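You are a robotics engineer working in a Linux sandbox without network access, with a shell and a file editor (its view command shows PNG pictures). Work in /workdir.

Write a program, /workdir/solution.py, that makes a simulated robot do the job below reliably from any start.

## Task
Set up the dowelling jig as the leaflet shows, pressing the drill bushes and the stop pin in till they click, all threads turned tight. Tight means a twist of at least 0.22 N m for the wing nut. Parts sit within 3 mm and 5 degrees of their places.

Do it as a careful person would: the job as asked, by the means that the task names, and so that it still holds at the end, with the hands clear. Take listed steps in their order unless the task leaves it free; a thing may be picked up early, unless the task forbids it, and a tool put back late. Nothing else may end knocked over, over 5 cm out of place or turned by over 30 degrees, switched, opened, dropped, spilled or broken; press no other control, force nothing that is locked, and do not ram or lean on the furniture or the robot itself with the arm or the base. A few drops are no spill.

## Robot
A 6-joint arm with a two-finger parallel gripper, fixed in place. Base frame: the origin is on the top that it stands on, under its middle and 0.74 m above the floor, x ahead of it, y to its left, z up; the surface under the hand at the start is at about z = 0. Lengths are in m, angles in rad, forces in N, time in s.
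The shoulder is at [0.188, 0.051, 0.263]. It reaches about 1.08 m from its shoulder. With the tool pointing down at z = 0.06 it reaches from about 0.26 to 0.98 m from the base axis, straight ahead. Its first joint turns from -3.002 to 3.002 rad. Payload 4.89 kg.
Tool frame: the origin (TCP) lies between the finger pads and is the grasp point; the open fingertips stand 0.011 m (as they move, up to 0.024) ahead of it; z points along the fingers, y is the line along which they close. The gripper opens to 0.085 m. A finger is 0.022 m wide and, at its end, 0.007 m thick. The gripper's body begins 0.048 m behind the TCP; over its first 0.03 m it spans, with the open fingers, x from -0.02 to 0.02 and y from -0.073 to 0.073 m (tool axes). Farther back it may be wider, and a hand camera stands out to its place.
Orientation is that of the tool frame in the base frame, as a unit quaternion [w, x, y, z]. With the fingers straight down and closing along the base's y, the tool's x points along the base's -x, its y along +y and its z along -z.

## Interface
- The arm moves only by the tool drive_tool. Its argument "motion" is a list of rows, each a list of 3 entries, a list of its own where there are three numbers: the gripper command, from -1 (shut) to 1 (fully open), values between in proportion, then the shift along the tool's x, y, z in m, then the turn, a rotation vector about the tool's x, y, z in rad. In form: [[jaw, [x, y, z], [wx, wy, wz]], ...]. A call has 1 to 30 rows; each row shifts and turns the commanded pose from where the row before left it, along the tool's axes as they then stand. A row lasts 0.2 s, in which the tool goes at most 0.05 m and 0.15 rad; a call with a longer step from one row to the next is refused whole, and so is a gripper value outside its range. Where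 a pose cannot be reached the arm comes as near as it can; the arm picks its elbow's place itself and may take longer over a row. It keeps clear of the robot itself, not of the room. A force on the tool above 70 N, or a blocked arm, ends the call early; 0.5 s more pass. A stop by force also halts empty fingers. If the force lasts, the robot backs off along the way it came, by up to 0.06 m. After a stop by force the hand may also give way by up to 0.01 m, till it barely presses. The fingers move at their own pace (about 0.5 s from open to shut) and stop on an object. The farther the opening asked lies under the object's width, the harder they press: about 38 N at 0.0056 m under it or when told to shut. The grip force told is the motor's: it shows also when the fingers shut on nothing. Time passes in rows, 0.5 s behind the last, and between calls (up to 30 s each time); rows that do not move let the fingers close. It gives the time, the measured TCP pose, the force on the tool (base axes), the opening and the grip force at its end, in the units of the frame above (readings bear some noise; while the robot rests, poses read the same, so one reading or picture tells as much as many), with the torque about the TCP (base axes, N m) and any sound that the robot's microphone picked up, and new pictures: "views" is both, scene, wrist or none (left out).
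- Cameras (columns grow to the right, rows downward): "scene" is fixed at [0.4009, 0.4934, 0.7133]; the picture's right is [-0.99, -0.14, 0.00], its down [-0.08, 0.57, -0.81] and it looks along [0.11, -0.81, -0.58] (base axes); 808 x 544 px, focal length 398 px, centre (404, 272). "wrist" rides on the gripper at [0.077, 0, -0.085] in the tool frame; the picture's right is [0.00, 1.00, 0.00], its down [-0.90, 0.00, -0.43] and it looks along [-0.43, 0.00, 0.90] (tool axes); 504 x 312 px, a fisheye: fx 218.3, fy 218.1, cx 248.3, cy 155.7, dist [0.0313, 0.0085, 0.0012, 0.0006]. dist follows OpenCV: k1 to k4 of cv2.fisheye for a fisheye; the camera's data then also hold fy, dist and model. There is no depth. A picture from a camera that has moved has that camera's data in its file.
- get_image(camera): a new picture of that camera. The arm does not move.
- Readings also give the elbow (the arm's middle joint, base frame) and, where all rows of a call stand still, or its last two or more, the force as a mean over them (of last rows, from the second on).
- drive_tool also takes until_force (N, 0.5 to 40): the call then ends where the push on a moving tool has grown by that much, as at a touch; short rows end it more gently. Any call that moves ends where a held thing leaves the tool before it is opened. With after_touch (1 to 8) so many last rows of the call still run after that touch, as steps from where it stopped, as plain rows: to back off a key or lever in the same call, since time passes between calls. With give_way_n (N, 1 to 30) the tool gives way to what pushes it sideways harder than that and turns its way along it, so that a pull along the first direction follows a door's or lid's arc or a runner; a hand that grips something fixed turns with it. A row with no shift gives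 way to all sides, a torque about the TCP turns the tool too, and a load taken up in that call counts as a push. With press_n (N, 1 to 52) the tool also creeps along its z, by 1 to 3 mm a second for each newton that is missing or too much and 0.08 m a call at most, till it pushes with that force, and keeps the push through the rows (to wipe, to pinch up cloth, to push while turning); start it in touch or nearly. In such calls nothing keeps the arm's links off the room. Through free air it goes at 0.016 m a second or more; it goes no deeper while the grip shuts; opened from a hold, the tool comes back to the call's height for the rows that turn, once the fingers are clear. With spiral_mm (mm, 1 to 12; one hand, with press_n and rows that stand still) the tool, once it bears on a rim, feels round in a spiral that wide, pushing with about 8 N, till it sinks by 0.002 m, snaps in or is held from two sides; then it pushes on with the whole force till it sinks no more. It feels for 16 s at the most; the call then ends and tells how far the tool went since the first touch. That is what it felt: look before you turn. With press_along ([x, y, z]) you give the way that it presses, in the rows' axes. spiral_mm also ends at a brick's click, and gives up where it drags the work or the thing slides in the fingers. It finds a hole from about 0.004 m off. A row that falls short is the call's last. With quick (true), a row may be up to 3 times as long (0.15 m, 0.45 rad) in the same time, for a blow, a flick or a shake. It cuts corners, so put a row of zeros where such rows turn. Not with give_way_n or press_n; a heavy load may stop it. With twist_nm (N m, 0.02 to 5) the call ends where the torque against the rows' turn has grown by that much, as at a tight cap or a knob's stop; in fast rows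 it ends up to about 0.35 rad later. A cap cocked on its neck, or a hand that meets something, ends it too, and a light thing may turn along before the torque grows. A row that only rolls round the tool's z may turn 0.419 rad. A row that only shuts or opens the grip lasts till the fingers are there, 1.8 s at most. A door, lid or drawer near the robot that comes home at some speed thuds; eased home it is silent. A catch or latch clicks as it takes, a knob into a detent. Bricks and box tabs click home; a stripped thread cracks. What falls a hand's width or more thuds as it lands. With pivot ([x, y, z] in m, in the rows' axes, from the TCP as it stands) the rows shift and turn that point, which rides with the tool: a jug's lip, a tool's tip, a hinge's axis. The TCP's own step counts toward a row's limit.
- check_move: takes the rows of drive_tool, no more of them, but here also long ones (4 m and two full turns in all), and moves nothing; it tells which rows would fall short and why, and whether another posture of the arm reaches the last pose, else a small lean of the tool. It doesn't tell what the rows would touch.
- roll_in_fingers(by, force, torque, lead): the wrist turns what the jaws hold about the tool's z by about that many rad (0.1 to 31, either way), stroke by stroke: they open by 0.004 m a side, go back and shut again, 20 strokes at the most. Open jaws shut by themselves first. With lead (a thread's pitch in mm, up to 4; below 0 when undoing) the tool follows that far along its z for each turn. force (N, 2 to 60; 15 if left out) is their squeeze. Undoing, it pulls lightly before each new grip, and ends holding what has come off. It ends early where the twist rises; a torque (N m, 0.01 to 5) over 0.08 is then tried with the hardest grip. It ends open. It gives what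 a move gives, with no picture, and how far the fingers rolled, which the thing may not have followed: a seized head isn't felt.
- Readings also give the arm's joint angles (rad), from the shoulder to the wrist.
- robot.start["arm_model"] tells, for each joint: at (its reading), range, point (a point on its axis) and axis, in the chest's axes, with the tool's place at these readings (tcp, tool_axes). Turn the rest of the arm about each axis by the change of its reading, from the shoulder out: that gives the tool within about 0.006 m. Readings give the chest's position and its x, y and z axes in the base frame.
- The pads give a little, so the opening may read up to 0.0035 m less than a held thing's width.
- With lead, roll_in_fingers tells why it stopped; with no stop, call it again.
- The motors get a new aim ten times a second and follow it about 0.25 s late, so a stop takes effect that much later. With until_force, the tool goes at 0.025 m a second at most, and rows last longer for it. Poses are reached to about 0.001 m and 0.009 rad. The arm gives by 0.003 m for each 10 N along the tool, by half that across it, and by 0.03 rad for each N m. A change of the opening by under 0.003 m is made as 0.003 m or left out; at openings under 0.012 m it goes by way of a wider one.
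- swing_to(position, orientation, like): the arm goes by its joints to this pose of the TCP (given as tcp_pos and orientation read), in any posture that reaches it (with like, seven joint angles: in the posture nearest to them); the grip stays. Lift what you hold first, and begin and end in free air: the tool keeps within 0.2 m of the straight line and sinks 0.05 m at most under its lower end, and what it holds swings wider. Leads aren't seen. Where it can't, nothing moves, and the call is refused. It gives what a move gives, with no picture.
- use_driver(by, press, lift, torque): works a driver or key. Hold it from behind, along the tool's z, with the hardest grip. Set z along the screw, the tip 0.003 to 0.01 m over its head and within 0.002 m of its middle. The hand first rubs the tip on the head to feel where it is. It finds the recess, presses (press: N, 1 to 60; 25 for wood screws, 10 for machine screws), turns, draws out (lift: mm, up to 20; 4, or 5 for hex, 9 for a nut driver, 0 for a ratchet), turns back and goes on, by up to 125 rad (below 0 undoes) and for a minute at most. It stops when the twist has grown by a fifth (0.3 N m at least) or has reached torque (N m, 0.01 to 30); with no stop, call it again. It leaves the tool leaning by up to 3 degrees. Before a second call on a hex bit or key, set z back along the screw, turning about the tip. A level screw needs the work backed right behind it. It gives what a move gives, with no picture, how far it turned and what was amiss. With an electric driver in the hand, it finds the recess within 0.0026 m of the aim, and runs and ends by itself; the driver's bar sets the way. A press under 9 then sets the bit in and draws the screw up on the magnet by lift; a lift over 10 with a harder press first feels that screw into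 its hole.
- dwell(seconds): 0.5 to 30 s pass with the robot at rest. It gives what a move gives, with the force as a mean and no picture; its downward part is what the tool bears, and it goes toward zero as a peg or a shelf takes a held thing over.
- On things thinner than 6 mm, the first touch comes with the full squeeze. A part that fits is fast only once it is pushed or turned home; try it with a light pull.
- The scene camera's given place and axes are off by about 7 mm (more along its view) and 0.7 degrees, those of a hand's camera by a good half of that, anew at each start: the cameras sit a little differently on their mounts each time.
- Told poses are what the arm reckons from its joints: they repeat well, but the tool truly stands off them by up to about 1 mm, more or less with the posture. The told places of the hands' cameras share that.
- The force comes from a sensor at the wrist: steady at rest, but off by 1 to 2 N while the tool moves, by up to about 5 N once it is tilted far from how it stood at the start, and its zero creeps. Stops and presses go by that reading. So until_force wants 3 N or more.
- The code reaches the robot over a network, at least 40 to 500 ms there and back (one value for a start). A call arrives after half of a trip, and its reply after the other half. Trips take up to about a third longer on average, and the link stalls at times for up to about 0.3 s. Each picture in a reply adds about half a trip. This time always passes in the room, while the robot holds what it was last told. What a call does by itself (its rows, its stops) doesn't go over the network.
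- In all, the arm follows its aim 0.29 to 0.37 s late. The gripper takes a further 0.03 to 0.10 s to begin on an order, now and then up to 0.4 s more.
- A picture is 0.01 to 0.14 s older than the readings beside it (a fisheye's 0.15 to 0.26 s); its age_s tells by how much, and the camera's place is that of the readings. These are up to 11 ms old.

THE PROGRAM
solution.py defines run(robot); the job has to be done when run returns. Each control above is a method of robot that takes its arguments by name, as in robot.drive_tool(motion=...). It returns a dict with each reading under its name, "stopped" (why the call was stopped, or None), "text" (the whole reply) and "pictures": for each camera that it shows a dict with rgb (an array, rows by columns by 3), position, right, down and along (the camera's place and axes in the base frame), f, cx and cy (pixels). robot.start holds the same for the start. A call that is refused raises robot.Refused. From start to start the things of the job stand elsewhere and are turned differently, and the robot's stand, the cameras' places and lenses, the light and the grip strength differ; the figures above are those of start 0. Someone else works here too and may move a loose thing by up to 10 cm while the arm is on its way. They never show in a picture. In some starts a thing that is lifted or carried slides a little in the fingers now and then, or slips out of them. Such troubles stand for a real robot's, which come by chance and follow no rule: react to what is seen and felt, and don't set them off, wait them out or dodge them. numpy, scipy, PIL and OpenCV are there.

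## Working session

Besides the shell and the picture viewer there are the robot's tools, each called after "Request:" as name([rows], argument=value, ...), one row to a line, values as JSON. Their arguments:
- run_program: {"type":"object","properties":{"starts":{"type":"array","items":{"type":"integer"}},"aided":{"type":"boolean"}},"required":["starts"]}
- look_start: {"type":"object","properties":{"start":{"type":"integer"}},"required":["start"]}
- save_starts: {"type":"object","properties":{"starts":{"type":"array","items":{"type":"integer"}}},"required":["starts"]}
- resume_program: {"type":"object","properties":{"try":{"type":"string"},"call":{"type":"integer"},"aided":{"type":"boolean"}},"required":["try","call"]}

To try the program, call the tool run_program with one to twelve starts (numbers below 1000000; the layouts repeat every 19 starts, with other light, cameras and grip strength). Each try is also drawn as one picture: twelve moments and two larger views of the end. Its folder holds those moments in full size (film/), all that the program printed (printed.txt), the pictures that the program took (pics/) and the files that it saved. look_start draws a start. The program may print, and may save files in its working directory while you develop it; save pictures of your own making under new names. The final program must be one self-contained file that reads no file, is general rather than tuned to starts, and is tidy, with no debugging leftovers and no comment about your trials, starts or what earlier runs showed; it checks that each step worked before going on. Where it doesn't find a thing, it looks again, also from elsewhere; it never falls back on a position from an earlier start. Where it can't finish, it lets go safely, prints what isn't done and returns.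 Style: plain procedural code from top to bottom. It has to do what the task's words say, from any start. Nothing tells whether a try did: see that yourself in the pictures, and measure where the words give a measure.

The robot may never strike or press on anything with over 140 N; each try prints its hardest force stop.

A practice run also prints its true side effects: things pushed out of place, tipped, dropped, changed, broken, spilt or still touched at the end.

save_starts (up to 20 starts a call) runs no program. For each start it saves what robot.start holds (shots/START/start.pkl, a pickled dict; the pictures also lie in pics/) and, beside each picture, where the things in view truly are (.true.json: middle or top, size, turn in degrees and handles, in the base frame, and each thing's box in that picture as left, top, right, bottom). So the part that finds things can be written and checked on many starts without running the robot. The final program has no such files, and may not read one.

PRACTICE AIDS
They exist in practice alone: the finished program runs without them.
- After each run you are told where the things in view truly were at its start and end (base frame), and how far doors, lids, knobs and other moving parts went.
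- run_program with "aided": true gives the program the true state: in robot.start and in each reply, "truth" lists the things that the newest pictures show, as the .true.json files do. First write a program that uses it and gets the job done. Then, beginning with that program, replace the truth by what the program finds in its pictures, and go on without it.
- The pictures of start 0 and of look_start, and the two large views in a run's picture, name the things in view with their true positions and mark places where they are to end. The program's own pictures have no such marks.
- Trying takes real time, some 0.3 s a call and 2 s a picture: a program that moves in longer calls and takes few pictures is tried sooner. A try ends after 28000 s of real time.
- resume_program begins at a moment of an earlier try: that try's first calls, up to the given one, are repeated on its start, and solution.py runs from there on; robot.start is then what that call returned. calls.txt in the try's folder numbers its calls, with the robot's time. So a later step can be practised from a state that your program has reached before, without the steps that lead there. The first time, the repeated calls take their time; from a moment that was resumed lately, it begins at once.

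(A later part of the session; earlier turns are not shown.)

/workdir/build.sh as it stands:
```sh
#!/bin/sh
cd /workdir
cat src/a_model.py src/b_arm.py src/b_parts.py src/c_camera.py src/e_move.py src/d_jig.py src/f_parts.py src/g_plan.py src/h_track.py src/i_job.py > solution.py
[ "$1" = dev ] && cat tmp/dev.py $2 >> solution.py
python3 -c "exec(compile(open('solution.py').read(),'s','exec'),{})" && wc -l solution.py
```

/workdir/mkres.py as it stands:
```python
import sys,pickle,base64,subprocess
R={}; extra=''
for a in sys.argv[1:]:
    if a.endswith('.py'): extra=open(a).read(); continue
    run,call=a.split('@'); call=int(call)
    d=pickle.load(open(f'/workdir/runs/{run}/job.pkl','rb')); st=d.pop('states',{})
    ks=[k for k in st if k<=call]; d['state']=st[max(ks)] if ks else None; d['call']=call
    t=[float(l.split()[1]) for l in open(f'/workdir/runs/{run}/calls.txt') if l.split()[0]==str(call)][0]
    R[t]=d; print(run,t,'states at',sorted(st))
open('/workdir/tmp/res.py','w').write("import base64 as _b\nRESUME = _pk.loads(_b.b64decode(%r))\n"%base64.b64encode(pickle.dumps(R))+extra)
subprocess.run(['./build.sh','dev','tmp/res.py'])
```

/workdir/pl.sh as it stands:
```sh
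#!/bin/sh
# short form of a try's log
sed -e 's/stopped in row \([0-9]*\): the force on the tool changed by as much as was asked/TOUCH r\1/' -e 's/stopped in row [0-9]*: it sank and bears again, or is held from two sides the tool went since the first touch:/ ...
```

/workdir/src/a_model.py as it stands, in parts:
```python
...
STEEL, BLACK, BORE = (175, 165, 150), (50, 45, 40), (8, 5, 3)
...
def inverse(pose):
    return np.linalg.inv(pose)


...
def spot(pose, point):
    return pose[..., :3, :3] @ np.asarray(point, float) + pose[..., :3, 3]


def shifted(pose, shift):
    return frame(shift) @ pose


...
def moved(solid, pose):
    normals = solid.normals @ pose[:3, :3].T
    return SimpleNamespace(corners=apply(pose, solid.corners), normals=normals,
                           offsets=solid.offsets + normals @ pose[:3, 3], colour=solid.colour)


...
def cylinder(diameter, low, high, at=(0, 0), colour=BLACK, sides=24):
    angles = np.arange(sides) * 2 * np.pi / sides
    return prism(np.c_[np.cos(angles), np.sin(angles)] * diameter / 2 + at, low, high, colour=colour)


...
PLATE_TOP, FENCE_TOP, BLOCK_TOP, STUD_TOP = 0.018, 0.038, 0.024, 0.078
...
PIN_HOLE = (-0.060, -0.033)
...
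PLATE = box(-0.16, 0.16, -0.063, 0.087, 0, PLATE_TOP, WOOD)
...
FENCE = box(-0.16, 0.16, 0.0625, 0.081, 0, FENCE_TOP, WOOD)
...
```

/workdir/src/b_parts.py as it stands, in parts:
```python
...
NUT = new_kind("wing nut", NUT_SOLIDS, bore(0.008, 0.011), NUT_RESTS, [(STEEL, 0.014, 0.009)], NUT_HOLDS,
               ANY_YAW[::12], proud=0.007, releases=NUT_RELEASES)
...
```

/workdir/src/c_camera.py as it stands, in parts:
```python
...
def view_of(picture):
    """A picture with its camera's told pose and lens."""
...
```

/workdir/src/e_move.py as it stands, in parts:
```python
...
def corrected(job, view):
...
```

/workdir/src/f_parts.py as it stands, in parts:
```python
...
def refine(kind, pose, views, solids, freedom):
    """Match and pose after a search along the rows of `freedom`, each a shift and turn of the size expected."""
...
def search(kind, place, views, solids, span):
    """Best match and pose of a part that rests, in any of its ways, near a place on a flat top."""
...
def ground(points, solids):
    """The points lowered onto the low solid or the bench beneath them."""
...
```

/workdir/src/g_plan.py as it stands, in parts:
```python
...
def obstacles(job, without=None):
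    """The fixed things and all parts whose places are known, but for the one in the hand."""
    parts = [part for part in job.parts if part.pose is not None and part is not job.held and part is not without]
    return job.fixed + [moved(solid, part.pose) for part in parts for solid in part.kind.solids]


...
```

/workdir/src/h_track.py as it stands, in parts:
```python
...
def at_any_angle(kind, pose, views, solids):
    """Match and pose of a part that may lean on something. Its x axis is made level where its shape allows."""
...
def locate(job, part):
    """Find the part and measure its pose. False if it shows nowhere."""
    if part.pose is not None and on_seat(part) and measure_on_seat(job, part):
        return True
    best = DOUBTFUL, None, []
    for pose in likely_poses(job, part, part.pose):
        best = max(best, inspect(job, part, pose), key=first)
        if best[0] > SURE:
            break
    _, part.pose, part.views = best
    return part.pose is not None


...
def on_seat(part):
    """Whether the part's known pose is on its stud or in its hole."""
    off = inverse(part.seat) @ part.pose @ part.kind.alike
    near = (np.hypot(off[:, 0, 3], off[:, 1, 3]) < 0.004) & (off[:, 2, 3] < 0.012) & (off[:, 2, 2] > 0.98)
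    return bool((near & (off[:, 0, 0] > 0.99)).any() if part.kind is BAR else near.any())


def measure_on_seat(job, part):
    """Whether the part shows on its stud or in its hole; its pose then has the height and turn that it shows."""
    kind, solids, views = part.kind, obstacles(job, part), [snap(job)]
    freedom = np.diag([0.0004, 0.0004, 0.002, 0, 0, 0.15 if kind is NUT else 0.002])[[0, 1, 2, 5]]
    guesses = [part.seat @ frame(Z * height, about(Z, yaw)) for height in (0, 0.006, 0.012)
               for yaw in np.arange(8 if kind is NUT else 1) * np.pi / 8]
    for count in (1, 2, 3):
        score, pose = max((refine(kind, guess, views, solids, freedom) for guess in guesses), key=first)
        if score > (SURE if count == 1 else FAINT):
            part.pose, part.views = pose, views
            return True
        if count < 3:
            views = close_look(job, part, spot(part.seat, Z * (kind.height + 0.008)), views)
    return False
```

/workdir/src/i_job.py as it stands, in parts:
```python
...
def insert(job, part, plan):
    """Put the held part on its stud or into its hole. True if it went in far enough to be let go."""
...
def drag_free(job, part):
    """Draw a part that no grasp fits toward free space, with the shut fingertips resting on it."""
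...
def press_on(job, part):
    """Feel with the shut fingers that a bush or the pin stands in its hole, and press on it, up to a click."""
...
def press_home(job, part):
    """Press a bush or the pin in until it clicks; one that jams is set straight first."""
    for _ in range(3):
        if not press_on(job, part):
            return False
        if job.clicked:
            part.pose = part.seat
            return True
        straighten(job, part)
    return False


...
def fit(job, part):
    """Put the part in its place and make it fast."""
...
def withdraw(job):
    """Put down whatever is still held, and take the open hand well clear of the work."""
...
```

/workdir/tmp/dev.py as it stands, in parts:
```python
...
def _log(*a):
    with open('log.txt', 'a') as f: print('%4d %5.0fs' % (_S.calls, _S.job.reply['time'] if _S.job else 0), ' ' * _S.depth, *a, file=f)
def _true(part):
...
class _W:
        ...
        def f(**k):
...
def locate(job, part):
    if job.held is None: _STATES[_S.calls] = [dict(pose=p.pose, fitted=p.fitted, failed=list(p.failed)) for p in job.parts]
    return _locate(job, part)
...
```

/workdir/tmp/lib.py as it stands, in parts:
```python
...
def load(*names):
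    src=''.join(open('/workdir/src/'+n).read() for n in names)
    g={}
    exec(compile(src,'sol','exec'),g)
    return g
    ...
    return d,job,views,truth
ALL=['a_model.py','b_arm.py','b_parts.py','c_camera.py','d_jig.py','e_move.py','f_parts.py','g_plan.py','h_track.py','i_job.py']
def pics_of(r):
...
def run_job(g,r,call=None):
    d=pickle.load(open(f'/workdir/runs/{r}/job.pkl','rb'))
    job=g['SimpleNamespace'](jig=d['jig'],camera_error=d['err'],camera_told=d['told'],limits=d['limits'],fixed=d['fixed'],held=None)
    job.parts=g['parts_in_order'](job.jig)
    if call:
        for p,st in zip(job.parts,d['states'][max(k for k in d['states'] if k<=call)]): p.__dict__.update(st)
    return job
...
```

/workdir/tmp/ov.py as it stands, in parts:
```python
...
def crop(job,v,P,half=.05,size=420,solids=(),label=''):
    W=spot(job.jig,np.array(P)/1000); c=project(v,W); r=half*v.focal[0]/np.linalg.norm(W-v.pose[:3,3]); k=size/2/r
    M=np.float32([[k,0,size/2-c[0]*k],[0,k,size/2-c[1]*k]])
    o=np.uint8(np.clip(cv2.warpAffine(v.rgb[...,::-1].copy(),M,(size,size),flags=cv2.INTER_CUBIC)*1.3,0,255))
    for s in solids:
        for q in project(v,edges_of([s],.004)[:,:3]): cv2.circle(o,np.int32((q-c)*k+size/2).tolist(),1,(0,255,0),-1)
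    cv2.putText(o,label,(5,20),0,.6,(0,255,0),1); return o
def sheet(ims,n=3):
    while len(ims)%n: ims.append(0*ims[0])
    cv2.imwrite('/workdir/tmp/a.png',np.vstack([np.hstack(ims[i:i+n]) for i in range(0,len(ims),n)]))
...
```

```bash
cd /workdir && ./pl.sh 023_start28 170 | tail -n +61 | grep -v "pn: \(15\|28\|40\)" | head -70
```

```text
 643  1069s   pick red bush False J[397.7 -58.9  71.8] tilt 90 | err [-6.4  3.7 61.8] tt 72 sc 0.56
 661  1089s    inspect red bush 0.50 n3 J[390.5 -55.2  10.3] tilt 73 | err [ 0.8 -0.   0.3] tt 72
 661  1089s   plan_grasp red bush direct False hold 0 tilt 35/105 open 12  
 670  1101s    . {uf: 5} z 30.3 F [-1.0, -1.7, 3.9] Tz -0.18 w 36.0 q 0.13 TOUCH r19
 673  1110s   pick red bush True J[390.2 -55.4  69.9] tilt 73 | err [ 0.1  0.1 -0.1] tt 72 sc 0.55
 678  1114s    carried True J[  -0.2 -230.5   72.3] tilt 90 | err [0.3 0.8 0.3] tt 89
 680  1116s    . {uf: 4} z 31.1 F [-0.3, -1.1, 1.3] Tz -0.04 w 23.7 q 0.33 TOUCH r12
 683  1124s   set_down red bush None J[  -0.4 -230.3   11.8] tilt 90 | err [ 4.5  6.6 -0.2] tt 90 
 693  1135s    inspect red bush 0.55 n2 J[   4.3 -224.3   12. ] tilt 90 | err [-0.2  0.6  0. ] tt 90
 693  1135s   plan_grasp red bush direct True hold 0 tilt 45/45 open 12  
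 704  1154s   pick red bush True J[   4.5 -224.2   71.6] tilt 90 | err [-0.4  0.5  0.6] tt 90 sc 0.53
 711  1164s    carried True J[-48.  24.  96.] tilt 0 | err [0.4 0.4 1. ] tt 0
 713  1168s   insert red bush True J[-47.9  23.8  70.3] tilt 0 | err [0.3 0.6 0.3] tt 0 
 721  1182s     . {uf: 4} z 101.6 F [0.5, -1.0, 0.9] Tz 0.03 w 0.0 q -0.02 TOUCH r22
 725  1193s    press_on red bush True J[-47.9  23.8  70.3] tilt 0 | err [ 0.3  0.6 10.3] tt 0 
 725  1193s   press_home red bush True J[-48.  24.  60.] tilt 0 | err [ 0.4  0.4 -0. ] tt 0 
 725  1193s  fit red bush True J[-48.  24.  60.] tilt 0 | err [ 0.4  0.4 -0. ] tt 0 
 725  1193s  > fit yellow bush
 735  1205s    inspect yellow bush 0.50 n2 J[350.  122.1  13. ] tilt 90 | err [ 0.5 -0.3  0. ] tt 90
 735  1205s   plan_grasp yellow bush direct True hold 0 tilt 30/60 open 12  
 746  1222s   pick yellow bush True J[350.1 122.3  73. ] tilt 90 | err [ 0.4 -0.5  0. ] tt 90 sc 0.52
 754  1233s    carried True J[ 0.2 24.1 95.7] tilt 0 | err [0.2 0.2 0.7] tt 1
 756  1237s   insert yellow bush True J[-0.  23.9 68. ] tilt 0 | err [0.4 0.4 1. ] tt 1 
 764  1248s     . {uf: 4} z 101.3 F [0.6, -1.0, 1.4] Tz 0.01 w 0.0 q -0.07 TOUCH r22
 768  1259s    press_on yellow bush True J[-0.  23.9 68. ] tilt 0 | err [0.4 0.4 8. ] tt 0 
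 768  1259s   press_home yellow bush True J[-0. 24. 60.] tilt 0 | err [ 0.4  0.3 -0. ] tt 0 
 768  1259s  fit yellow bush True J[-0. 24. 60.] tilt 0 | err [ 0.4  0.3 -0. ] tt 0 
 768  1259s  > fit blue bush
 778  1271s    inspect blue bush 0.49 n2 J[180.5  71.6  16. ] tilt 0 | err [-0.1  0.5  0. ] tt 0
 778  1271s   plan_grasp blue bush direct True hold 0 tilt 0/0 open 12  
 789  1292s   pick blue bush True J[179.7  71.6  76.1] tilt 0 | err [0.7 0.5 0.1] tt 0 sc 0.52
 796  1297s    carried True J[47.6 23.8 95.9] tilt 0 | err [-0.3  0.4  1.9] tt 1
 798  1298s    . {uf: 5} z 106.4 F [-0.2, -1.1, -0.3] Tz 0.02 w 27.2 q -0.91 TOUCH r7
 799  1300s    . {pn: 8} z 98.8 F [0.1, -0.8, -0.1] Tz 0.03 w 27.2 q -0.91 
 800  1301s    . {pn: 8 sp: 4} z 89.8 F [0.9, -0.3, 1.5] Tz 0.0 w 27.2 q -0.93 SANK [-0.001, 0.0, 0.0003]
 800  1308s   insert blue bush True J[48.6 23.8 63.4] tilt 1 | err [-0.2  0.5  1.4] tt 1 
 808  1317s     . {uf: 4} z 101.6 F [0.7, -1.1, 1.1] Tz 0.01 w 0.0 q -0.12 TOUCH r22
 812  1329s    press_on blue bush True J[48.6 23.8 63.4] tilt 1 | err [-0.2  0.5  3.4] tt 0 
 812  1329s   press_home blue bush True J[48. 24. 60.] tilt 0 | err [ 0.4  0.2 -0. ] tt 0 
 812  1329s  fit blue bush True J[48. 24. 60.] tilt 0 | err [ 0.4  0.2 -0. ] tt 0 
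 812  1329s  > fit stop pin
 822  1339s    inspect stop pin 0.42 n2 J[172.8 -90.9   9. ] tilt 90 | err [-0.5  0.   0. ] tt 90
 822  1339s   plan_grasp stop pin direct False hold 0 tilt 0/90 open 12  
 833  1356s   pick stop pin True J[173.1 -91.1  69. ] tilt 90 | err [ 0.2  0.2 -0. ] tt 90 sc 0.42
 838  1360s    carried True J[  -0.  -230.    68.9] tilt 90 | err [ 0.1  0.3 -1.1] tt 90
 843  1369s   set_down stop pin None J[  -0.  -230.     8.2] tilt 90 | err [-0.9  0.3 -0.8] tt 90 
 853  1378s    inspect stop pin 0.42 n2 J[  -0.5 -230.8    9. ] tilt 90 | err [-0.5  1.1  0. ] tt 90
 853  1378s   plan_grasp stop pin direct True hold 0 tilt 30/60 open 12  
 862  1388s    . {uf: 5} z 25.8 F [0.7, -2.4, 4.9] Tz 0.05 w 30.4 q -2.06 TOUCH r19
 865  1396s   pick stop pin True J[  -0.6 -231.    69. ] tilt 90 | err [-0.3  0.3 -0. ] tt 90 sc 0.44
 870  1403s    carried True J[-60.4 -32.9  53.3] tilt 0 | err [-0.3  1.2  0.3] tt 0
 872  1404s    . {uf: 5} z 52.9 F [-2.0, -1.4, 0.6] Tz -0.11 w 17.9 q -0.43 TOUCH r8
 873  1407s    . {pn: 8} z 49.8 F [-2.6, -1.5, 6.4] Tz -0.13 w 17.9 q -0.42 
 874  1408s    . {pn: 8 sp: 4} z 44.2 F [-2.0, -0.1, 1.5] Tz -0.17 w 17.9 q -0.44 SANK [-0.0011, -0.0005, -0.0054]
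 874  1417s   insert stop pin True J[-58.8 -32.4  26.8] tilt 1 | err [ 0.1  0.8 -0.2] tt 3 
 882  1429s     . {uf: 4} z 70.5 F [0.4, -1.3, 0.7] Tz 0.02 w 0.0 q -0.19 TOUCH r21
 886  1440s    press_on stop pin True J[-58.8 -32.4  26.8] tilt 1 | err [-0.9 -0.2  3.8] tt 0 
 886  1440s   press_home stop pin True J[-60. -33.  23.] tilt 0 | err [ 0.3  0.4 -0. ] tt 0 
 886  1440s  fit stop pin True J[-60. -33.  23.] tilt 0 | err [ 0.3  0.4 -0. ] tt 0 
```

Request:
resume_program(try="021_start32", call=766, aided=true)

```text
start 32: the program ran to its end; ended at 1450 s after 234 calls; force stops 0; side effects: none; picture: runs/024_start32/film.png
truly, at the start (base frame, m): jig riser middle [0.334, 0.104, 0.012], turned -155.0 degrees; jig riser middle [0.408, -0.162, 0.012], turned -179.0 degrees; guide bar middle [0.486, -0.371, 0.011], turned -50.0 degrees; red drill bush middle [0.647, -0.459, 0.012], turned 36.0 degrees; yellow drill bush middle [0.648, -0.098, 0.013], turned 77.0 degrees; blue drill bush middle [0.849, -0.318, 0.016], turned 117.0 degrees; stop pin middle [0.751, -0.512, 0.009], turned -70.0 degrees; wing nut middle [0.283, -0.264, 0.009], turned -67.0 degrees; wing nut middle [0.483, 0.018, 0.009], turned -78.0 degrees
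truly, at the end (base frame, m): jig riser middle [0.681, -0.253, 0.03], turned -126.0 degrees; jig riser middle [0.525, -0.097, 0.03], turned -162.0 degrees; guide bar middle [0.603, -0.176, 0.053], turned -45.0 degrees; red drill bush middle [0.569, -0.142, 0.06], turned -74.0 degrees; yellow drill bush middle [0.603, -0.176, 0.06], turned -117.0 degrees; blue drill bush middle [0.637, -0.21, 0.06], turned 106.0 degrees; stop pin middle [0.519, -0.173, 0.023], turned -79.0 degrees; wing nut middle [0.68, -0.253, 0.075], turned 55.0 degrees; wing nut middle [0.525, -0.098, 0.075], turned 4.0 degrees; jig leaflet middle [0.793, 0.008, 0.133], turned -36.0 degrees
[]
real 908 s
```

```bash
cd /workdir && ./pl.sh 024_start32 170 | cut -c1-150 | head -70; ./pl.sh 023_start28 170 | grep "pn: \(15\|28\|40\|52\)" | cut -c1-120 | head -20
```

```text
 767  1155s  > fit stop pin
 779  1167s    measure_on_seat stop pin False J[-60. -33.  23.] tilt 0 | err [-1.5  1.3 -5. ] tt 6 sc 0.14
 781  1167s     . {} z 85.5 F [0.4, -1.3, 0.9] Tz 0.13 w 84.8 q 2.04 
 794  1184s    inspect stop pin 0.33 n3 J[-60.6 -35.   24.4] tilt 20 | err [-3.4  0.3 -3.6] tt 6
 809  1197s    candidates stop pin 1  
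 824  1224s    inspect stop pin 0.32 n3 J[-61.5 -31.2  27. ] tilt 22 | err [-1.3  3.6 -1. ] tt 6
 865  1266s    candidates stop pin 0  
 942  1354s    candidates stop pin 2  
 948  1376s    inspect stop pin 0.00 n0 no pose
 963  1395s    inspect stop pin 0.00 n0 no pose
 963  1395s   plan_grasp stop pin direct True hold 0 tilt 10/15 open 12  
 974  1413s   pick stop pin True J[-61.1 -34.9  84.9] tilt 20 | err [-2.6  0.8 -3.1] tt 10 sc 0.37
 979  1416s    carried True J[-60.3 -33.2  52.8] tilt 0 | err [-1.9  0.4 -4.2] tt 15
 981  1417s    . {uf: 5} z 56.9 F [-0.4, -1.2, 1.6] Tz 0.04 w 18.1 q -0.71 TOUCH r9
 982  1419s    . {pn: 8} z 56.8 F [-1.5, -0.1, 6.9] Tz 0.04 w 18.1 q -0.71 
 983  1420s    . {pn: 8 sp: 4} z 51.5 F [0.6, -1.2, 2.4] Tz 0.06 w 18.1 q -0.71 SANK [-0.0043, -0.0004, -0.0055]
 983  1426s   insert stop pin True J[-63.1 -36.8  27.3] tilt 1 | err [-1.5 -0.2 -4.7] tt 12 
 991  1435s     . {uf: 4} z 75.4 F [-0.3, -1.1, 1.7] Tz 0.01 w 0.0 q -0.11 TOUCH r17
 992  1439s     . {pn: 15} z 73.1 F [1.2, 0.1, 11.4] Tz 0.0 w 0.0 q -0.11 
 993  1441s     . {pn: 28} z 70.3 F [1.7, 1.1, 26.5] Tz -0.02 w 0.0 q -0.11 
 994  1442s     . {pn: 40} z 66.2 F [9.4, 5.2, 37.6] Tz -0.04 w 0.0 q -0.11  heard: snap
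 996  1447s    press_on stop pin True J[-63.1 -36.8  27.3] tilt 1 | err [-4.5 -0.2  4.3] tt 2 
 996  1447s   press_home stop pin True J[-60. -33.  23.] tilt 0 | err [ 0.5  0.3 -0. ] tt 2 
 996  1447s  fit stop pin True J[-60. -33.  23.] tilt 0 | err [ 0.5  0.3 -0. ] tt 2 
 722  1187s     . {pn: 15} z 101.4 F [-2.8, 0.5, 14.4] Tz 0.02 w 0.0 q -0.02 
 723  1188s     . {pn: 28} z 100.1 F [-8.4, 3.7, 27.2] Tz 0.02 w 0.0 q -0.02  heard: snap
 765  1253s     . {pn: 15} z 101.1 F [-2.4, 1.3, 15.2] Tz 0.01 w 0.0 q -0.07 
 766  1254s     . {pn: 28} z 99.9 F [-7.2, 3.6, 27.6] Tz 0.01 w 0.0 q -0.07  heard: snap
 809  1322s     . {pn: 15} z 101.3 F [-2.0, 1.5, 15.5] Tz 0.0 w 0.0 q -0.12 
 810  1324s     . {pn: 28} z 100.1 F [-6.9, 4.3, 27.3] Tz 0.01 w 0.0 q -0.12  heard: snap
 883  1433s     . {pn: 15} z 70.0 F [-0.7, 0.8, 14.2] Tz 0.01 w 0.0 q -0.19 
 884  1435s     . {pn: 28} z 65.7 F [-3.8, 3.1, 26.4] Tz -0.02 w 0.0 q -0.19  heard: snap
```

```bash
cd /workdir && cat tmp/ov.py | head -40; grep get_image runs/024_start32/calls.txt | head -8; ls runs/024_start32 runs/024_start32/pics | head -20
```

```text
import sys,os; sys.path.insert(0,'/workdir/tmp')
from lib import *
g=load(*ALL); globals().update(g)
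def crop(job,v,P,half=.05,size=420,solids=(),label=''):
    W=spot(job.jig,np.array(P)/1000); c=project(v,W); r=half*v.focal[0]/np.linalg.norm(W-v.pose[:3,3]); k=size/2/r
    M=np.float32([[k,0,size/2-c[0]*k],[0,k,size/2-c[1]*k]])
    o=np.uint8(np.clip(cv2.warpAffine(v.rgb[...,::-1].copy(),M,(size,size),flags=cv2.INTER_CUBIC)*1.3,0,255))
    for s in solids:
        for q in project(v,edges_of([s],.004)[:,:3]): cv2.circle(o,np.int32((q-c)*k+size/2).tolist(),1,(0,255,0),-1)
    cv2.putText(o,label,(5,20),0,.6,(0,255,0),1); return o
def sheet(ims,n=3):
    while len(ims)%n: ims.append(0*ims[0])
    cv2.imwrite('/workdir/tmp/a.png',np.vstack([np.hstack(ims[i:i+n]) for i in range(0,len(ims),n)]))
if __name__=='__main__':
    r=sys.argv[1]; job=run_job(g,r); ims=[]
    for a in sys.argv[2:]:
        ns,P=a.split('@'); P=[float(x) for x in P.split(',')]
        ims+=[crop(job,run_view(g,job,r,int(n)),P[:3],P[3]/1000 if len(P)>3 else .05,solids=[moved(s,job.jig) for s in (PLATE,FENCE)],label=n) for n in ns.split(',')]
    sheet(ims)
1 0.1 s get_image
6 5.2 s get_image
12 12.3 s get_image
17 18.3 s get_image
22 23.0 s get_image
27 28.2 s get_image
33 39.1 s get_image
38 43.5 s get_image
runs/024_start32:
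calls.txt
film
film.png
job.pkl
log.txt
pics
printed.txt
solution.py

runs/024_start32/pics:
1002_wrist.json
1002_wrist.png
1008_wrist.json
1008_wrist.png
1016_wrist.json
1016_wrist.png
1024_wrist.json
1024_wrist.png
1029_wrist.json
```

```bash
cd /workdir && cat > tmp/t_pin.py <<'EOF'
import sys; sys.path.insert(0,'tmp')
from ov import *
np.set_printoptions(precision=2,suppress=True,linewidth=200)
r='024_start32'; job=run_job(g,'021_start32',766); part=job.parts[-1]; kind=part.kind
fs=sorted(glob.glob(f'runs/{r}/pics/*_wrist.json'),key=lambda f:int(f.split('/')[-1].split('_')[0]))
print([f.split('/')[-1][:-11] for f in fs][:12])
def V(f):
    p=json.load(open(f)); p['rgb']=cv2.imread(f[:-5]+'.png')[...,::-1]
    v=view_of(p); v.rgb=p['rgb']; v.tool=v.told@inverse(job.camera_told); v.opening=.085
    return corrected(job,v)
vs=[V(f) for f in fs[1:7]]
pose=shifted(part.seat,Z*.005)
sheet([crop(job,v,(-60,-33,30),.035,400,[moved(x,pose) for x in kind.solids],str(i)) for i,v in enumerate(vs)])
sol=obstacles(job,part)
for v in vs: print(round(refine(kind,pose,[v],sol,np.diag([.0004,.0004,.002,.06,.06,0])[:5])[0],2),round(refine(kind,pose,[v],sol,np.diag([.0004,.0004,.002,.06,.06,0])[:3])[0],2))
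EOF
python3 tmp/t_pin.py
```

```text
['826', '831', '836', '841', '846', '851', '857', '862', '867', '872', '877', '882']
0.44 0.21
0.37 0.23
0.4 0.22
0.38 0.23
0.41 0.33
0.39 0.25
```

View /workdir/tmp/a.png

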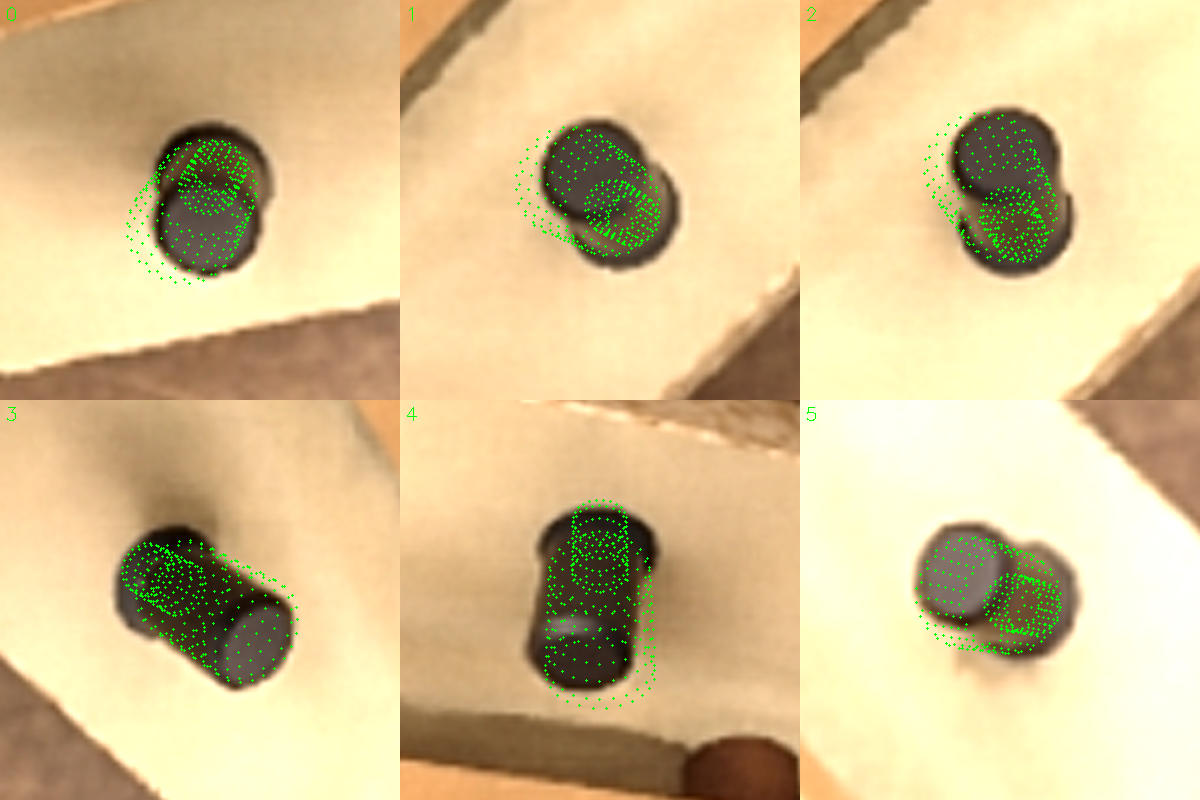

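```bash
cd /workdir && python3 - <<'EOF'
def sub(f, a, b):
    s = open('src/'+f).read(); assert s.count(a) == 1, (f, a, s.count(a)); open('src/'+f,'w').write(s.replace(a, b))
sub('h_track.py', '''    freedom = np.diag([0.0004, 0.0004, 0.002, 0, 0, 0.15 if kind is NUT else 0.002])[[0, 1, 2, 5]]
''', '''    lean, spin = 0.06 if kind.shank else 0, 0.15 if kind is NUT else 0.002
    freedom = np.diag([0.0004, 0.0004, 0.002, lean, lean, spin])
''')
sub('i_job.py', '''        if not press_on(job, part):
            return False
''', '''        if not press_on(job, part):
            part.pose = shifted(part.seat, Z * part.kind.shank)
            return False
''')
EOF
cat > tmp/x_pin.py <<'EOF'
def _MAIN(job):
    part = job.parts[-1]
    measure_on_seat(job, part)
    _log(press_home(job, part)); job.robot.get_image(camera='wrist'); _log(_true(part)); withdraw(job)
EOF
python3 mkres.py 021_start32@766 tmp/x_pin.py
```

```text
1711 solution.py
021_start32 1153.9 states at [78, 101, 154, 178, 231, 266, 293, 423, 538, 579, 601, 635, 677, 719, 766]
```

Request:
resume_program(try="021_start32", call=766, aided=true)

```text
start 32: the program ran to its end; ended at 1224 s after 47 calls; force stops 0; side effects: none; picture: runs/025_start32/film.png
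truly, at the start (base frame, m): jig riser middle [0.334, 0.104, 0.012], turned -155.0 degrees; jig riser middle [0.408, -0.162, 0.012], turned -179.0 degrees; guide bar middle [0.486, -0.371, 0.011], turned -50.0 degrees; red drill bush middle [0.647, -0.459, 0.012], turned 36.0 degrees; yellow drill bush middle [0.648, -0.098, 0.013], turned 77.0 degrees; blue drill bush middle [0.849, -0.318, 0.016], turned 117.0 degrees; stop pin middle [0.751, -0.512, 0.009], turned -70.0 degrees; wing nut middle [0.283, -0.264, 0.009], turned -67.0 degrees; wing nut middle [0.483, 0.018, 0.009], turned -78.0 degrees
truly, at the end (base frame, m): jig riser middle [0.681, -0.253, 0.03], turned -126.0 degrees; jig riser middle [0.525, -0.097, 0.03], turned -162.0 degrees; guide bar middle [0.603, -0.176, 0.053], turned -45.0 degrees; red drill bush middle [0.569, -0.142, 0.06], turned -74.0 degrees; yellow drill bush middle [0.603, -0.176, 0.06], turned -117.0 degrees; blue drill bush middle [0.637, -0.21, 0.06], turned 106.0 degrees; stop pin middle [0.52, -0.173, 0.023], turned -82.0 degrees; wing nut middle [0.68, -0.253, 0.075], turned 55.0 degrees; wing nut middle [0.525, -0.098, 0.075], turned 4.0 degrees; jig leaflet middle [0.793, 0.008, 0.133], turned -36.0 degrees
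real 40 s
```

```bash
cd /workdir && ./pl.sh 025_start32 170 | cut -c1-150 | head -50
```

```text
 769  1156s  measure_on_seat stop pin True J[-60.4 -33.1  22.2] tilt 23 | err [-1.9  1.5 -5.8] tt 6 sc 0.39
 774  1159s    . {uf: 4} z 70.8 F [-0.4, -0.6, 1.0] Tz 0.01 w 0.0 q -0.11 TOUCH r20
 775  1164s    . {pn: 15} z 70.7 F [-3.5, 1.4, 14.4] Tz 0.01 w 0.0 q -0.11 
 776  1165s    . {pn: 28} z 70.6 F [-6.4, 3.8, 27.6] Tz 0.0 w 0.0 q -0.11 
 777  1167s    . {pn: 40} z 70.5 F [-9.4, 6.1, 41.1] Tz 0.0 w 0.0 q -0.11 
 778  1168s    . {pn: 52} z 70.3 F [-12.8, 10.0, 52.4] Tz 0.01 w 0.0 q -0.11 
 779  1170s    . {pn: 52} z 70.3 F [-9.9, 10.5, 49.6] Tz 0.07 w 0.0 q -0.12 
 781  1175s   press_on stop pin True J[-60.4 -33.1  22.2] tilt 23 | err [-1.9  1.5 -4.8] tt 6 
 799  1205s   straighten stop pin None J[-60.4 -33.1  22.2] tilt 23 | err [-0.9  0.5 -5.8] tt 2 
 804  1210s    . {uf: 4} z 70.9 F [-0.2, -1.3, 1.5] Tz 0.01 w 0.0 q -0.11 TOUCH r20
 805  1215s    . {pn: 15} z 70.7 F [-2.0, -1.0, 13.7] Tz -0.01 w 0.0 q -0.11 
 806  1216s    . {pn: 28} z 65.8 F [-3.4, -0.5, 18.6] Tz 0.01 w 0.0 q -0.11  heard: snap
 808  1221s   press_on stop pin True J[-60.4 -33.1  22.2] tilt 23 | err [-0.9  0.5 -0.8] tt 1 
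 808  1221s  press_home stop pin True J[-60. -33.  23.] tilt 0 | err [-0.5  0.3 -0. ] tt 1 
 808  1221s  True
 809  1221s  J[-60. -33.  23.] tilt 0 | err [-0.5  0.3 -0. ] tt 1
```

```bash
cd /workdir && python3 - <<'EOF'
def sub(f, a, b):
    s = open('src/'+f).read(); assert s.count(a) == 1, (f, a, s.count(a)); open('src/'+f,'w').write(s.replace(a, b))
sub('h_track.py', '''    lean, spin = 0.06 if kind.shank else 0, 0.15 if kind is NUT else 0.002
    freedom = np.diag([0.0004, 0.0004, 0.002, lean, lean, spin])
''', '''    freedom = np.diag([0.0004, 0.0004, 0.002, 0, 0, 0.15 if kind is NUT else 0.002])[[0, 1, 2, 5]]
''')
sub('h_track.py', 'on_seat(part) and measure_on_seat(job, part):', 'on_seat(part) and (part.kind.shank or measure_on_seat(job, part)):')
sub('h_track.py', '''"""Whether the part shows on its stud or in its hole; its pose then has the height and turn that it shows."""''', '''"""Whether the part shows on its stud; its pose then has the height and turn that it shows."""''')
sub('h_track.py', '''"""Find the part and measure its pose. False if it shows nowhere."""''', '''"""Find the part and measure its pose; one left in its hole is felt for later. False if it shows nowhere."""''')
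EOF
cat >> tmp/t_pin.py <<'EOF'
ring=moved(cylinder(0.022,PLATE_TOP-.0002,PLATE_TOP+.0002,PIN_HOLE,BLACK),job.jig)
for so in (sol,sol+[ring]):
  for vv in (vs[:2],vs[2:4],vs[3:6],vs[1:4]):
    s,p=search(kind,ground(part.seat[:3,3],so),vv,so,.012); s2,p2=at_any_angle(kind,p,vv,so)
    print(round(s,2),spot(inverse(job.jig),spot(p,kind.middle))*1000,round(np.degrees(np.arccos(p[2,2]))),round(s2,2),round(np.degrees(np.arccos(p2[2,2]))))
EOF
python3 tmp/t_pin.py | tail -8
```

```text
0.24 [-58.63 -35.71  23.  ] 0 0.31 18
0.25 [-56.29 -33.86  23.  ] 0 0.36 22
0.25 [-57.08 -33.21  23.  ] 0 0.34 25
0.24 [-56.51 -33.98  23.  ] 0 0.33 21
0.24 [-58.04 -35.54  23.  ] 0 0.39 16
0.26 [-56.21 -33.95  23.  ] 0 0.39 23
0.26 [-56.74 -33.78  23.  ] 0 0.35 25
0.26 [-56.44 -34.15  23.  ] 0 0.34 22
```

```bash
cd /workdir && cat > tmp/x_nut.py <<'EOF'
def _MAIN(job):
    job.fixed[:2] = [moved(PLATE, job.jig), moved(FENCE, job.jig)]
    _log(fit(job, job.parts[3])); job.parts[3].fitted = True
    for part in (job.parts[4], job.parts[5], job.parts[6], job.parts[8]):
        locate(job, part); drag_free(job, part); job.robot.get_image(camera='wrist'); _log(_true(part)); locate(job, part)
    withdraw(job)
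EOF
python3 mkres.py 021_start30@324 tmp/x_nut.py
```

```text
1712 solution.py
021_start30 495.2 states at [77, 101, 154, 190, 225, 259, 324]
```

Request:
resume_program(try="021_start30", call=324, aided=true)

```text
start 30: the program ran to its end; ended at 953 s after 281 calls; force stops 0; side effects: none; picture: runs/026_start30/film.png
truly, at the start (base frame, m): jig riser middle [0.785, -0.136, 0.012], turned -34.0 degrees; jig riser middle [0.849, -0.242, 0.012], turned -24.0 degrees; guide bar middle [0.636, -0.035, 0.011], turned -118.0 degrees; red drill bush middle [0.434, -0.125, 0.012], turned -39.0 degrees; yellow drill bush middle [0.347, -0.133, 0.013], turned -155.0 degrees; blue drill bush middle [0.209, -0.251, 0.016], turned 21.0 degrees; stop pin middle [0.315, -0.367, 0.009], turned -62.0 degrees; wing nut middle [0.578, -0.386, 0.009], turned -82.0 degrees; wing nut middle [0.957, -0.354, 0.009], turned -118.0 degrees; jig leaflet middle [0.547, -0.556, 0.133], turned 174.0 degrees
truly, at the end (base frame, m): jig riser middle [0.711, -0.302, 0.03], turned -36.0 degrees; jig riser middle [0.49, -0.302, 0.03], turned -53.0 degrees; guide bar middle [0.601, -0.302, 0.053], turned -180.0 degrees; red drill bush middle [0.448, -0.118, 0.01], turned 23.0 degrees; yellow drill bush middle [0.342, -0.139, 0.011], turned -130.0 degrees; blue drill bush middle [0.209, -0.251, 0.016], turned 21.0 degrees; stop pin middle [0.317, -0.367, 0.009], turned 27.0 degrees; wing nut middle [0.71, -0.302, 0.075], turned 82.0 degrees; wing nut middle [0.957, -0.354, 0.009], turned -118.0 degrees; jig leaflet middle [0.547, -0.556, 0.133], turned 174.0 degrees
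real 607 s
```

```bash
cd /workdir && ./pl.sh 026_start30 170 | cut -c1-150 | grep -v '\. {} z' | head -60
```

```text
 325   496s  > fit wing nut
 332   504s    measure_on_seat wing nut True J[-109.8   24.5   82.1] tilt 0 | err [0.6 0.5 0.1] tt 0 dyaw 0.0 sc 0.18
 383   627s    . {'twist_nm': 0.12} z 99.6 F [-0.5, 0.6, -0.1] Tz -0.23 w 42.0 q 2.57 TWIST r14
 384   632s   run_down wing nut True J[-110.   24.   75.] tilt 0 | err [0.8 1.  0. ] tt 0 dyaw -2.6 
 387   635s    . {uf: 4} z 108.2 F [-0.5, 0.4, 0.4] Tz -0.01 w 32.1 q 2.56 TOUCH r9
 387   637s   bears_on_bar wing nut True J[-110.   24.   75.] tilt 0 | err [0.8 1.  0. ] tt 0 dyaw -2.6 
 398   660s    . {'twist_nm': 0.33} z 91.4 F [0.1, 1.3, -0.1] Tz 0.22 w 22.8 q -1.41 TWIST r10
 401   668s   tighten wing nut True J[-110.   24.   75.] tilt 0 | err [0.8 1.  0. ] tt 0 dyaw 1.7 
 403   671s  fit wing nut True J[-110.   24.   75.] tilt 0 | err [0.8 1.  0. ] tt 0 dyaw 1.7 
 403   671s  True
 413   682s   inspect wing nut 0.58 n2 J[-355.7   77.8    9. ] tilt 90 | err [-0.2  0.4  0. ] tt 90 dyaw 0.2
 413   682s  drag_free wing nut None J[-355.7   77.8    9. ] tilt 90 | err [-0.2  0.4  0. ] tt 90 dyaw 0.2 
 414   682s  J[-355.7   77.8    9. ] tilt 90 | err [-0.2  0.4  0. ] tt 90 dyaw 0.2
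 424   694s   inspect wing nut 0.62 n2 J[-355.6   77.9    9. ] tilt 90 | err [-0.4  0.3  0. ] tt 90 dyaw 0.7
 434   707s   inspect red bush 0.54 n2 J[ 164.9 -153.9   12. ] tilt 90 | err [1.1 0.6 0. ] tt 90
 439   717s   . {uf: 4} z 47.5 F [0.6, -0.6, 0.5] Tz 0.0 w 0.0 q 0.12 TOUCH r24
 440   722s   . {pn: 4} z 38.7 F [0.0, 0.4, -0.6] Tz 0.01 w 0.0 q 0.11 
 442   729s  drag_free red bush None J[ 140.2 -129.    12. ] tilt 90 | err [ 11.9 -31.1   2. ] tt 72 
 443   729s  J[ 140.2 -129.    12. ] tilt 90 | err [ 11.9 -31.1   2. ] tt 72
 453   742s   inspect red bush 0.00 n0 no pose
 468   757s   candidates red bush 1  
 483   779s   inspect red bush 0.43 n3 J[ 151.9 -160.    10.3] tilt 73 | err [ 0.1 -0.1  0.3] tt 72
 493   792s   inspect yellow bush 0.53 n2 J[ 252.1 -146.    13. ] tilt 90 | err [0.9 0.4 0. ] tt 90
 498   800s   . {uf: 4} z 49.6 F [0.4, 0.5, 0.8] Tz 0.0 w 0.0 q -0.08 TOUCH r24
 499   806s   . {pn: 4} z 47.9 F [0.1, 0.4, 0.9] Tz -0.01 w 0.0 q -0.02 
 501   812s  drag_free yellow bush None J[ 218.3 -136.8   13. ] tilt 90 | err [39.7 -2.7  2. ] tt 72 
 502   812s  J[ 218.3 -136.8   13. ] tilt 90 | err [39.7 -2.7  2. ] tt 72
 517   831s   inspect yellow bush 0.26 n3 J[ 242.5 -151.9   17.3] tilt 98 | err [15.4 12.3  6.3] tt 72
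 532   848s   candidates yellow bush 1  
 547   868s   inspect yellow bush 0.45 n3 J[ 257.3 -140.1   11.3] tilt 73 | err [0.7 0.4 0.3] tt 72
 557   882s   inspect stop pin 0.45 n2 J[285.7  88.    9. ] tilt 90 | err [0.4 0.2 0. ] tt 90
 562   889s   . {uf: 4} z 41.1 F [-0.2, 0.3, 0.0] Tz 0.0 w 0.0 q 0.04 TOUCH r24
 563   895s   . {pn: 4} z 29.8 F [-0.5, 0.2, -0.2] Tz 0.0 w 0.0 q 0.12 
 565   902s  drag_free stop pin None J[250.7  88.1   9. ] tilt 90 | err [33.4  0.2  0. ] tt 90 
 566   902s  J[250.7  88.1   9. ] tilt 90 | err [33.4  0.2  0. ] tt 90
 576   915s   inspect stop pin 0.00 n0 no pose
 591   930s   candidates stop pin 2  
 601   948s   inspect stop pin 0.38 n2 J[284.5  88.1   9. ] tilt 90 | err [-0.4  0.1  0. ] tt 90
```

```bash
cd /workdir && cat > tmp/x_nut.py <<'EOF'
def _MAIN(job):
    job.fixed[:2] = [moved(PLATE, job.jig), moved(FENCE, job.jig)]
    for part in (job.parts[3], job.parts[4], job.parts[4]):
        locate(job, part); drag_free(job, part); job.robot.get_image(camera='wrist'); _log(_true(part)); locate(job, part)
    withdraw(job)
EOF
python3 mkres.py 021_start28@391 tmp/x_nut.py
```

```text
1711 solution.py
021_start28 585.5 states at [77, 111, 144, 177, 202, 224, 246, 267, 289, 314, 337, 359, 369]
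```

Request:
resume_program(try="021_start28", call=391, aided=true)

```text
start 28: the program ran to its end; ended at 739 s after 97 calls; force stops 0; side effects: none; picture: runs/027_start28/film.png
truly, at the start (base frame, m): jig riser middle [0.941, -0.01, 0.012], turned 134.0 degrees; jig riser middle [0.786, -0.289, 0.012], turned 94.0 degrees; guide bar middle [0.541, 0.033, 0.011], turned 168.0 degrees; red drill bush middle [0.203, -0.12, 0.012], turned -64.0 degrees; yellow drill bush middle [0.25, -0.3, 0.013], turned 91.0 degrees; blue drill bush middle [0.42, -0.25, 0.016], turned 158.0 degrees; stop pin middle [0.428, -0.087, 0.009], turned 60.0 degrees; wing nut middle [0.814, -0.085, 0.009], turned -123.0 degrees; wing nut middle [0.64, -0.283, 0.009], turned -47.0 degrees; jig leaflet middle [0.584, -0.478, 0.133], turned 173.0 degrees
truly, at the end (base frame, m): jig riser middle [0.711, -0.202, 0.03], turned 117.0 degrees; jig riser middle [0.49, -0.203, 0.03], turned 80.0 degrees; guide bar middle [0.6, -0.202, 0.053], turned 180.0 degrees; red drill bush middle [0.203, -0.12, 0.012], turned -64.0 degrees; yellow drill bush middle [0.25, -0.3, 0.013], turned 91.0 degrees; blue drill bush middle [0.42, -0.25, 0.016], turned 158.0 degrees; stop pin middle [0.428, -0.087, 0.009], turned 60.0 degrees; wing nut middle [0.813, -0.131, 0.009], turned -123.0 degrees; wing nut middle [0.656, -0.32, 0.011], turned 111.0 degrees; jig leaflet middle [0.584, -0.478, 0.133], turned 173.0 degrees
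real 118 s
```

```bash
cd /workdir && ./pl.sh 027_start28 170 | cut -c1-150 | grep -v '\. {} z' | head -60
```

```text
 402   599s   inspect wing nut 0.56 n2 J[-54.8 108.3  11. ] tilt 0 | err [0.3 1.  0. ] tt 0 dyaw -0.5
 407   607s   . {uf: 4} z 36.4 F [-0.5, -0.8, -0.4] Tz 0.0 w 0.0 q -0.65 TOUCH r28
 408   614s   . {pn: 4} z 36.3 F [0.2, 2.6, 6.2] Tz 0.0 w 0.0 q -0.69 
 410   620s  drag_free wing nut None J[-54.7 143.3  11. ] tilt 0 | err [-0.7 -1.   0. ] tt 0 dyaw 2.5 
 411   620s  J[-54.7 143.3  11. ] tilt 0 | err [-0.7 -1.   0. ] tt 0 dyaw 2.5
 421   635s   inspect wing nut 0.53 n2 J[-56.1 142.2  11. ] tilt 0 | err [0.7 0.2 0. ] tt 0 dyaw 0.4
 431   649s   inspect wing nut 0.67 n2 J[-213.7  -93.2    9. ] tilt 90 | err [-0.1  0.8  0. ] tt 90 dyaw -1.0
 436   658s   . {uf: 4} z 41.8 F [-0.4, -0.4, 0.0] Tz 0.01 w 0.0 q -0.02 TOUCH r23
 437   663s   . {pn: 4} z 40.7 F [-0.5, 0.0, 3.1] Tz 0.0 w 0.0 q -0.06 
 439   670s  drag_free wing nut None J[-231.1  -62.9    9. ] tilt 90 | err [  2.4 -10.5   0. ] tt 90 dyaw 0.0 
 440   670s  J[-231.1  -62.9    9. ] tilt 90 | err [  2.4 -10.5   0. ] tt 90 dyaw 0.0
 450   682s   inspect wing nut 0.44 n2 J[-228.   -74.2    9. ] tilt 90 | err [-0.8  0.8  0. ] tt 90 dyaw 5.5
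 465   699s   inspect wing nut 0.37 n3 J[-228.4  -74.4    9. ] tilt 90 | err [-0.3  1.  -0. ] tt 90 dyaw 2.3
 470   708s   . {uf: 4} z 41.0 F [-0.2, -0.7, 0.1] Tz 0.01 w 0.0 q -0.04 TOUCH r24
 471   713s   . {pn: 4} z 41.3 F [1.3, 1.6, 5.5] Tz -0.01 w 0.0 q -0.09 
 473   720s  drag_free wing nut None J[-210.9  -44.1    9. ] tilt 90 | err [-1.8 -2.3 -0. ] tt 90 dyaw 1.3 
 474   720s  J[-210.9  -44.1    9. ] tilt 90 | err [-1.8 -2.3 -0. ] tt 90 dyaw 1.3
 484   734s   inspect wing nut 0.47 n2 J[-212.   -46.2    9. ] tilt 90 | err [-0.7 -0.2  0. ] tt 90 dyaw 4.0
```

```bash
cd /workdir && ./build.sh dev
```

```text
1704 solution.py
```

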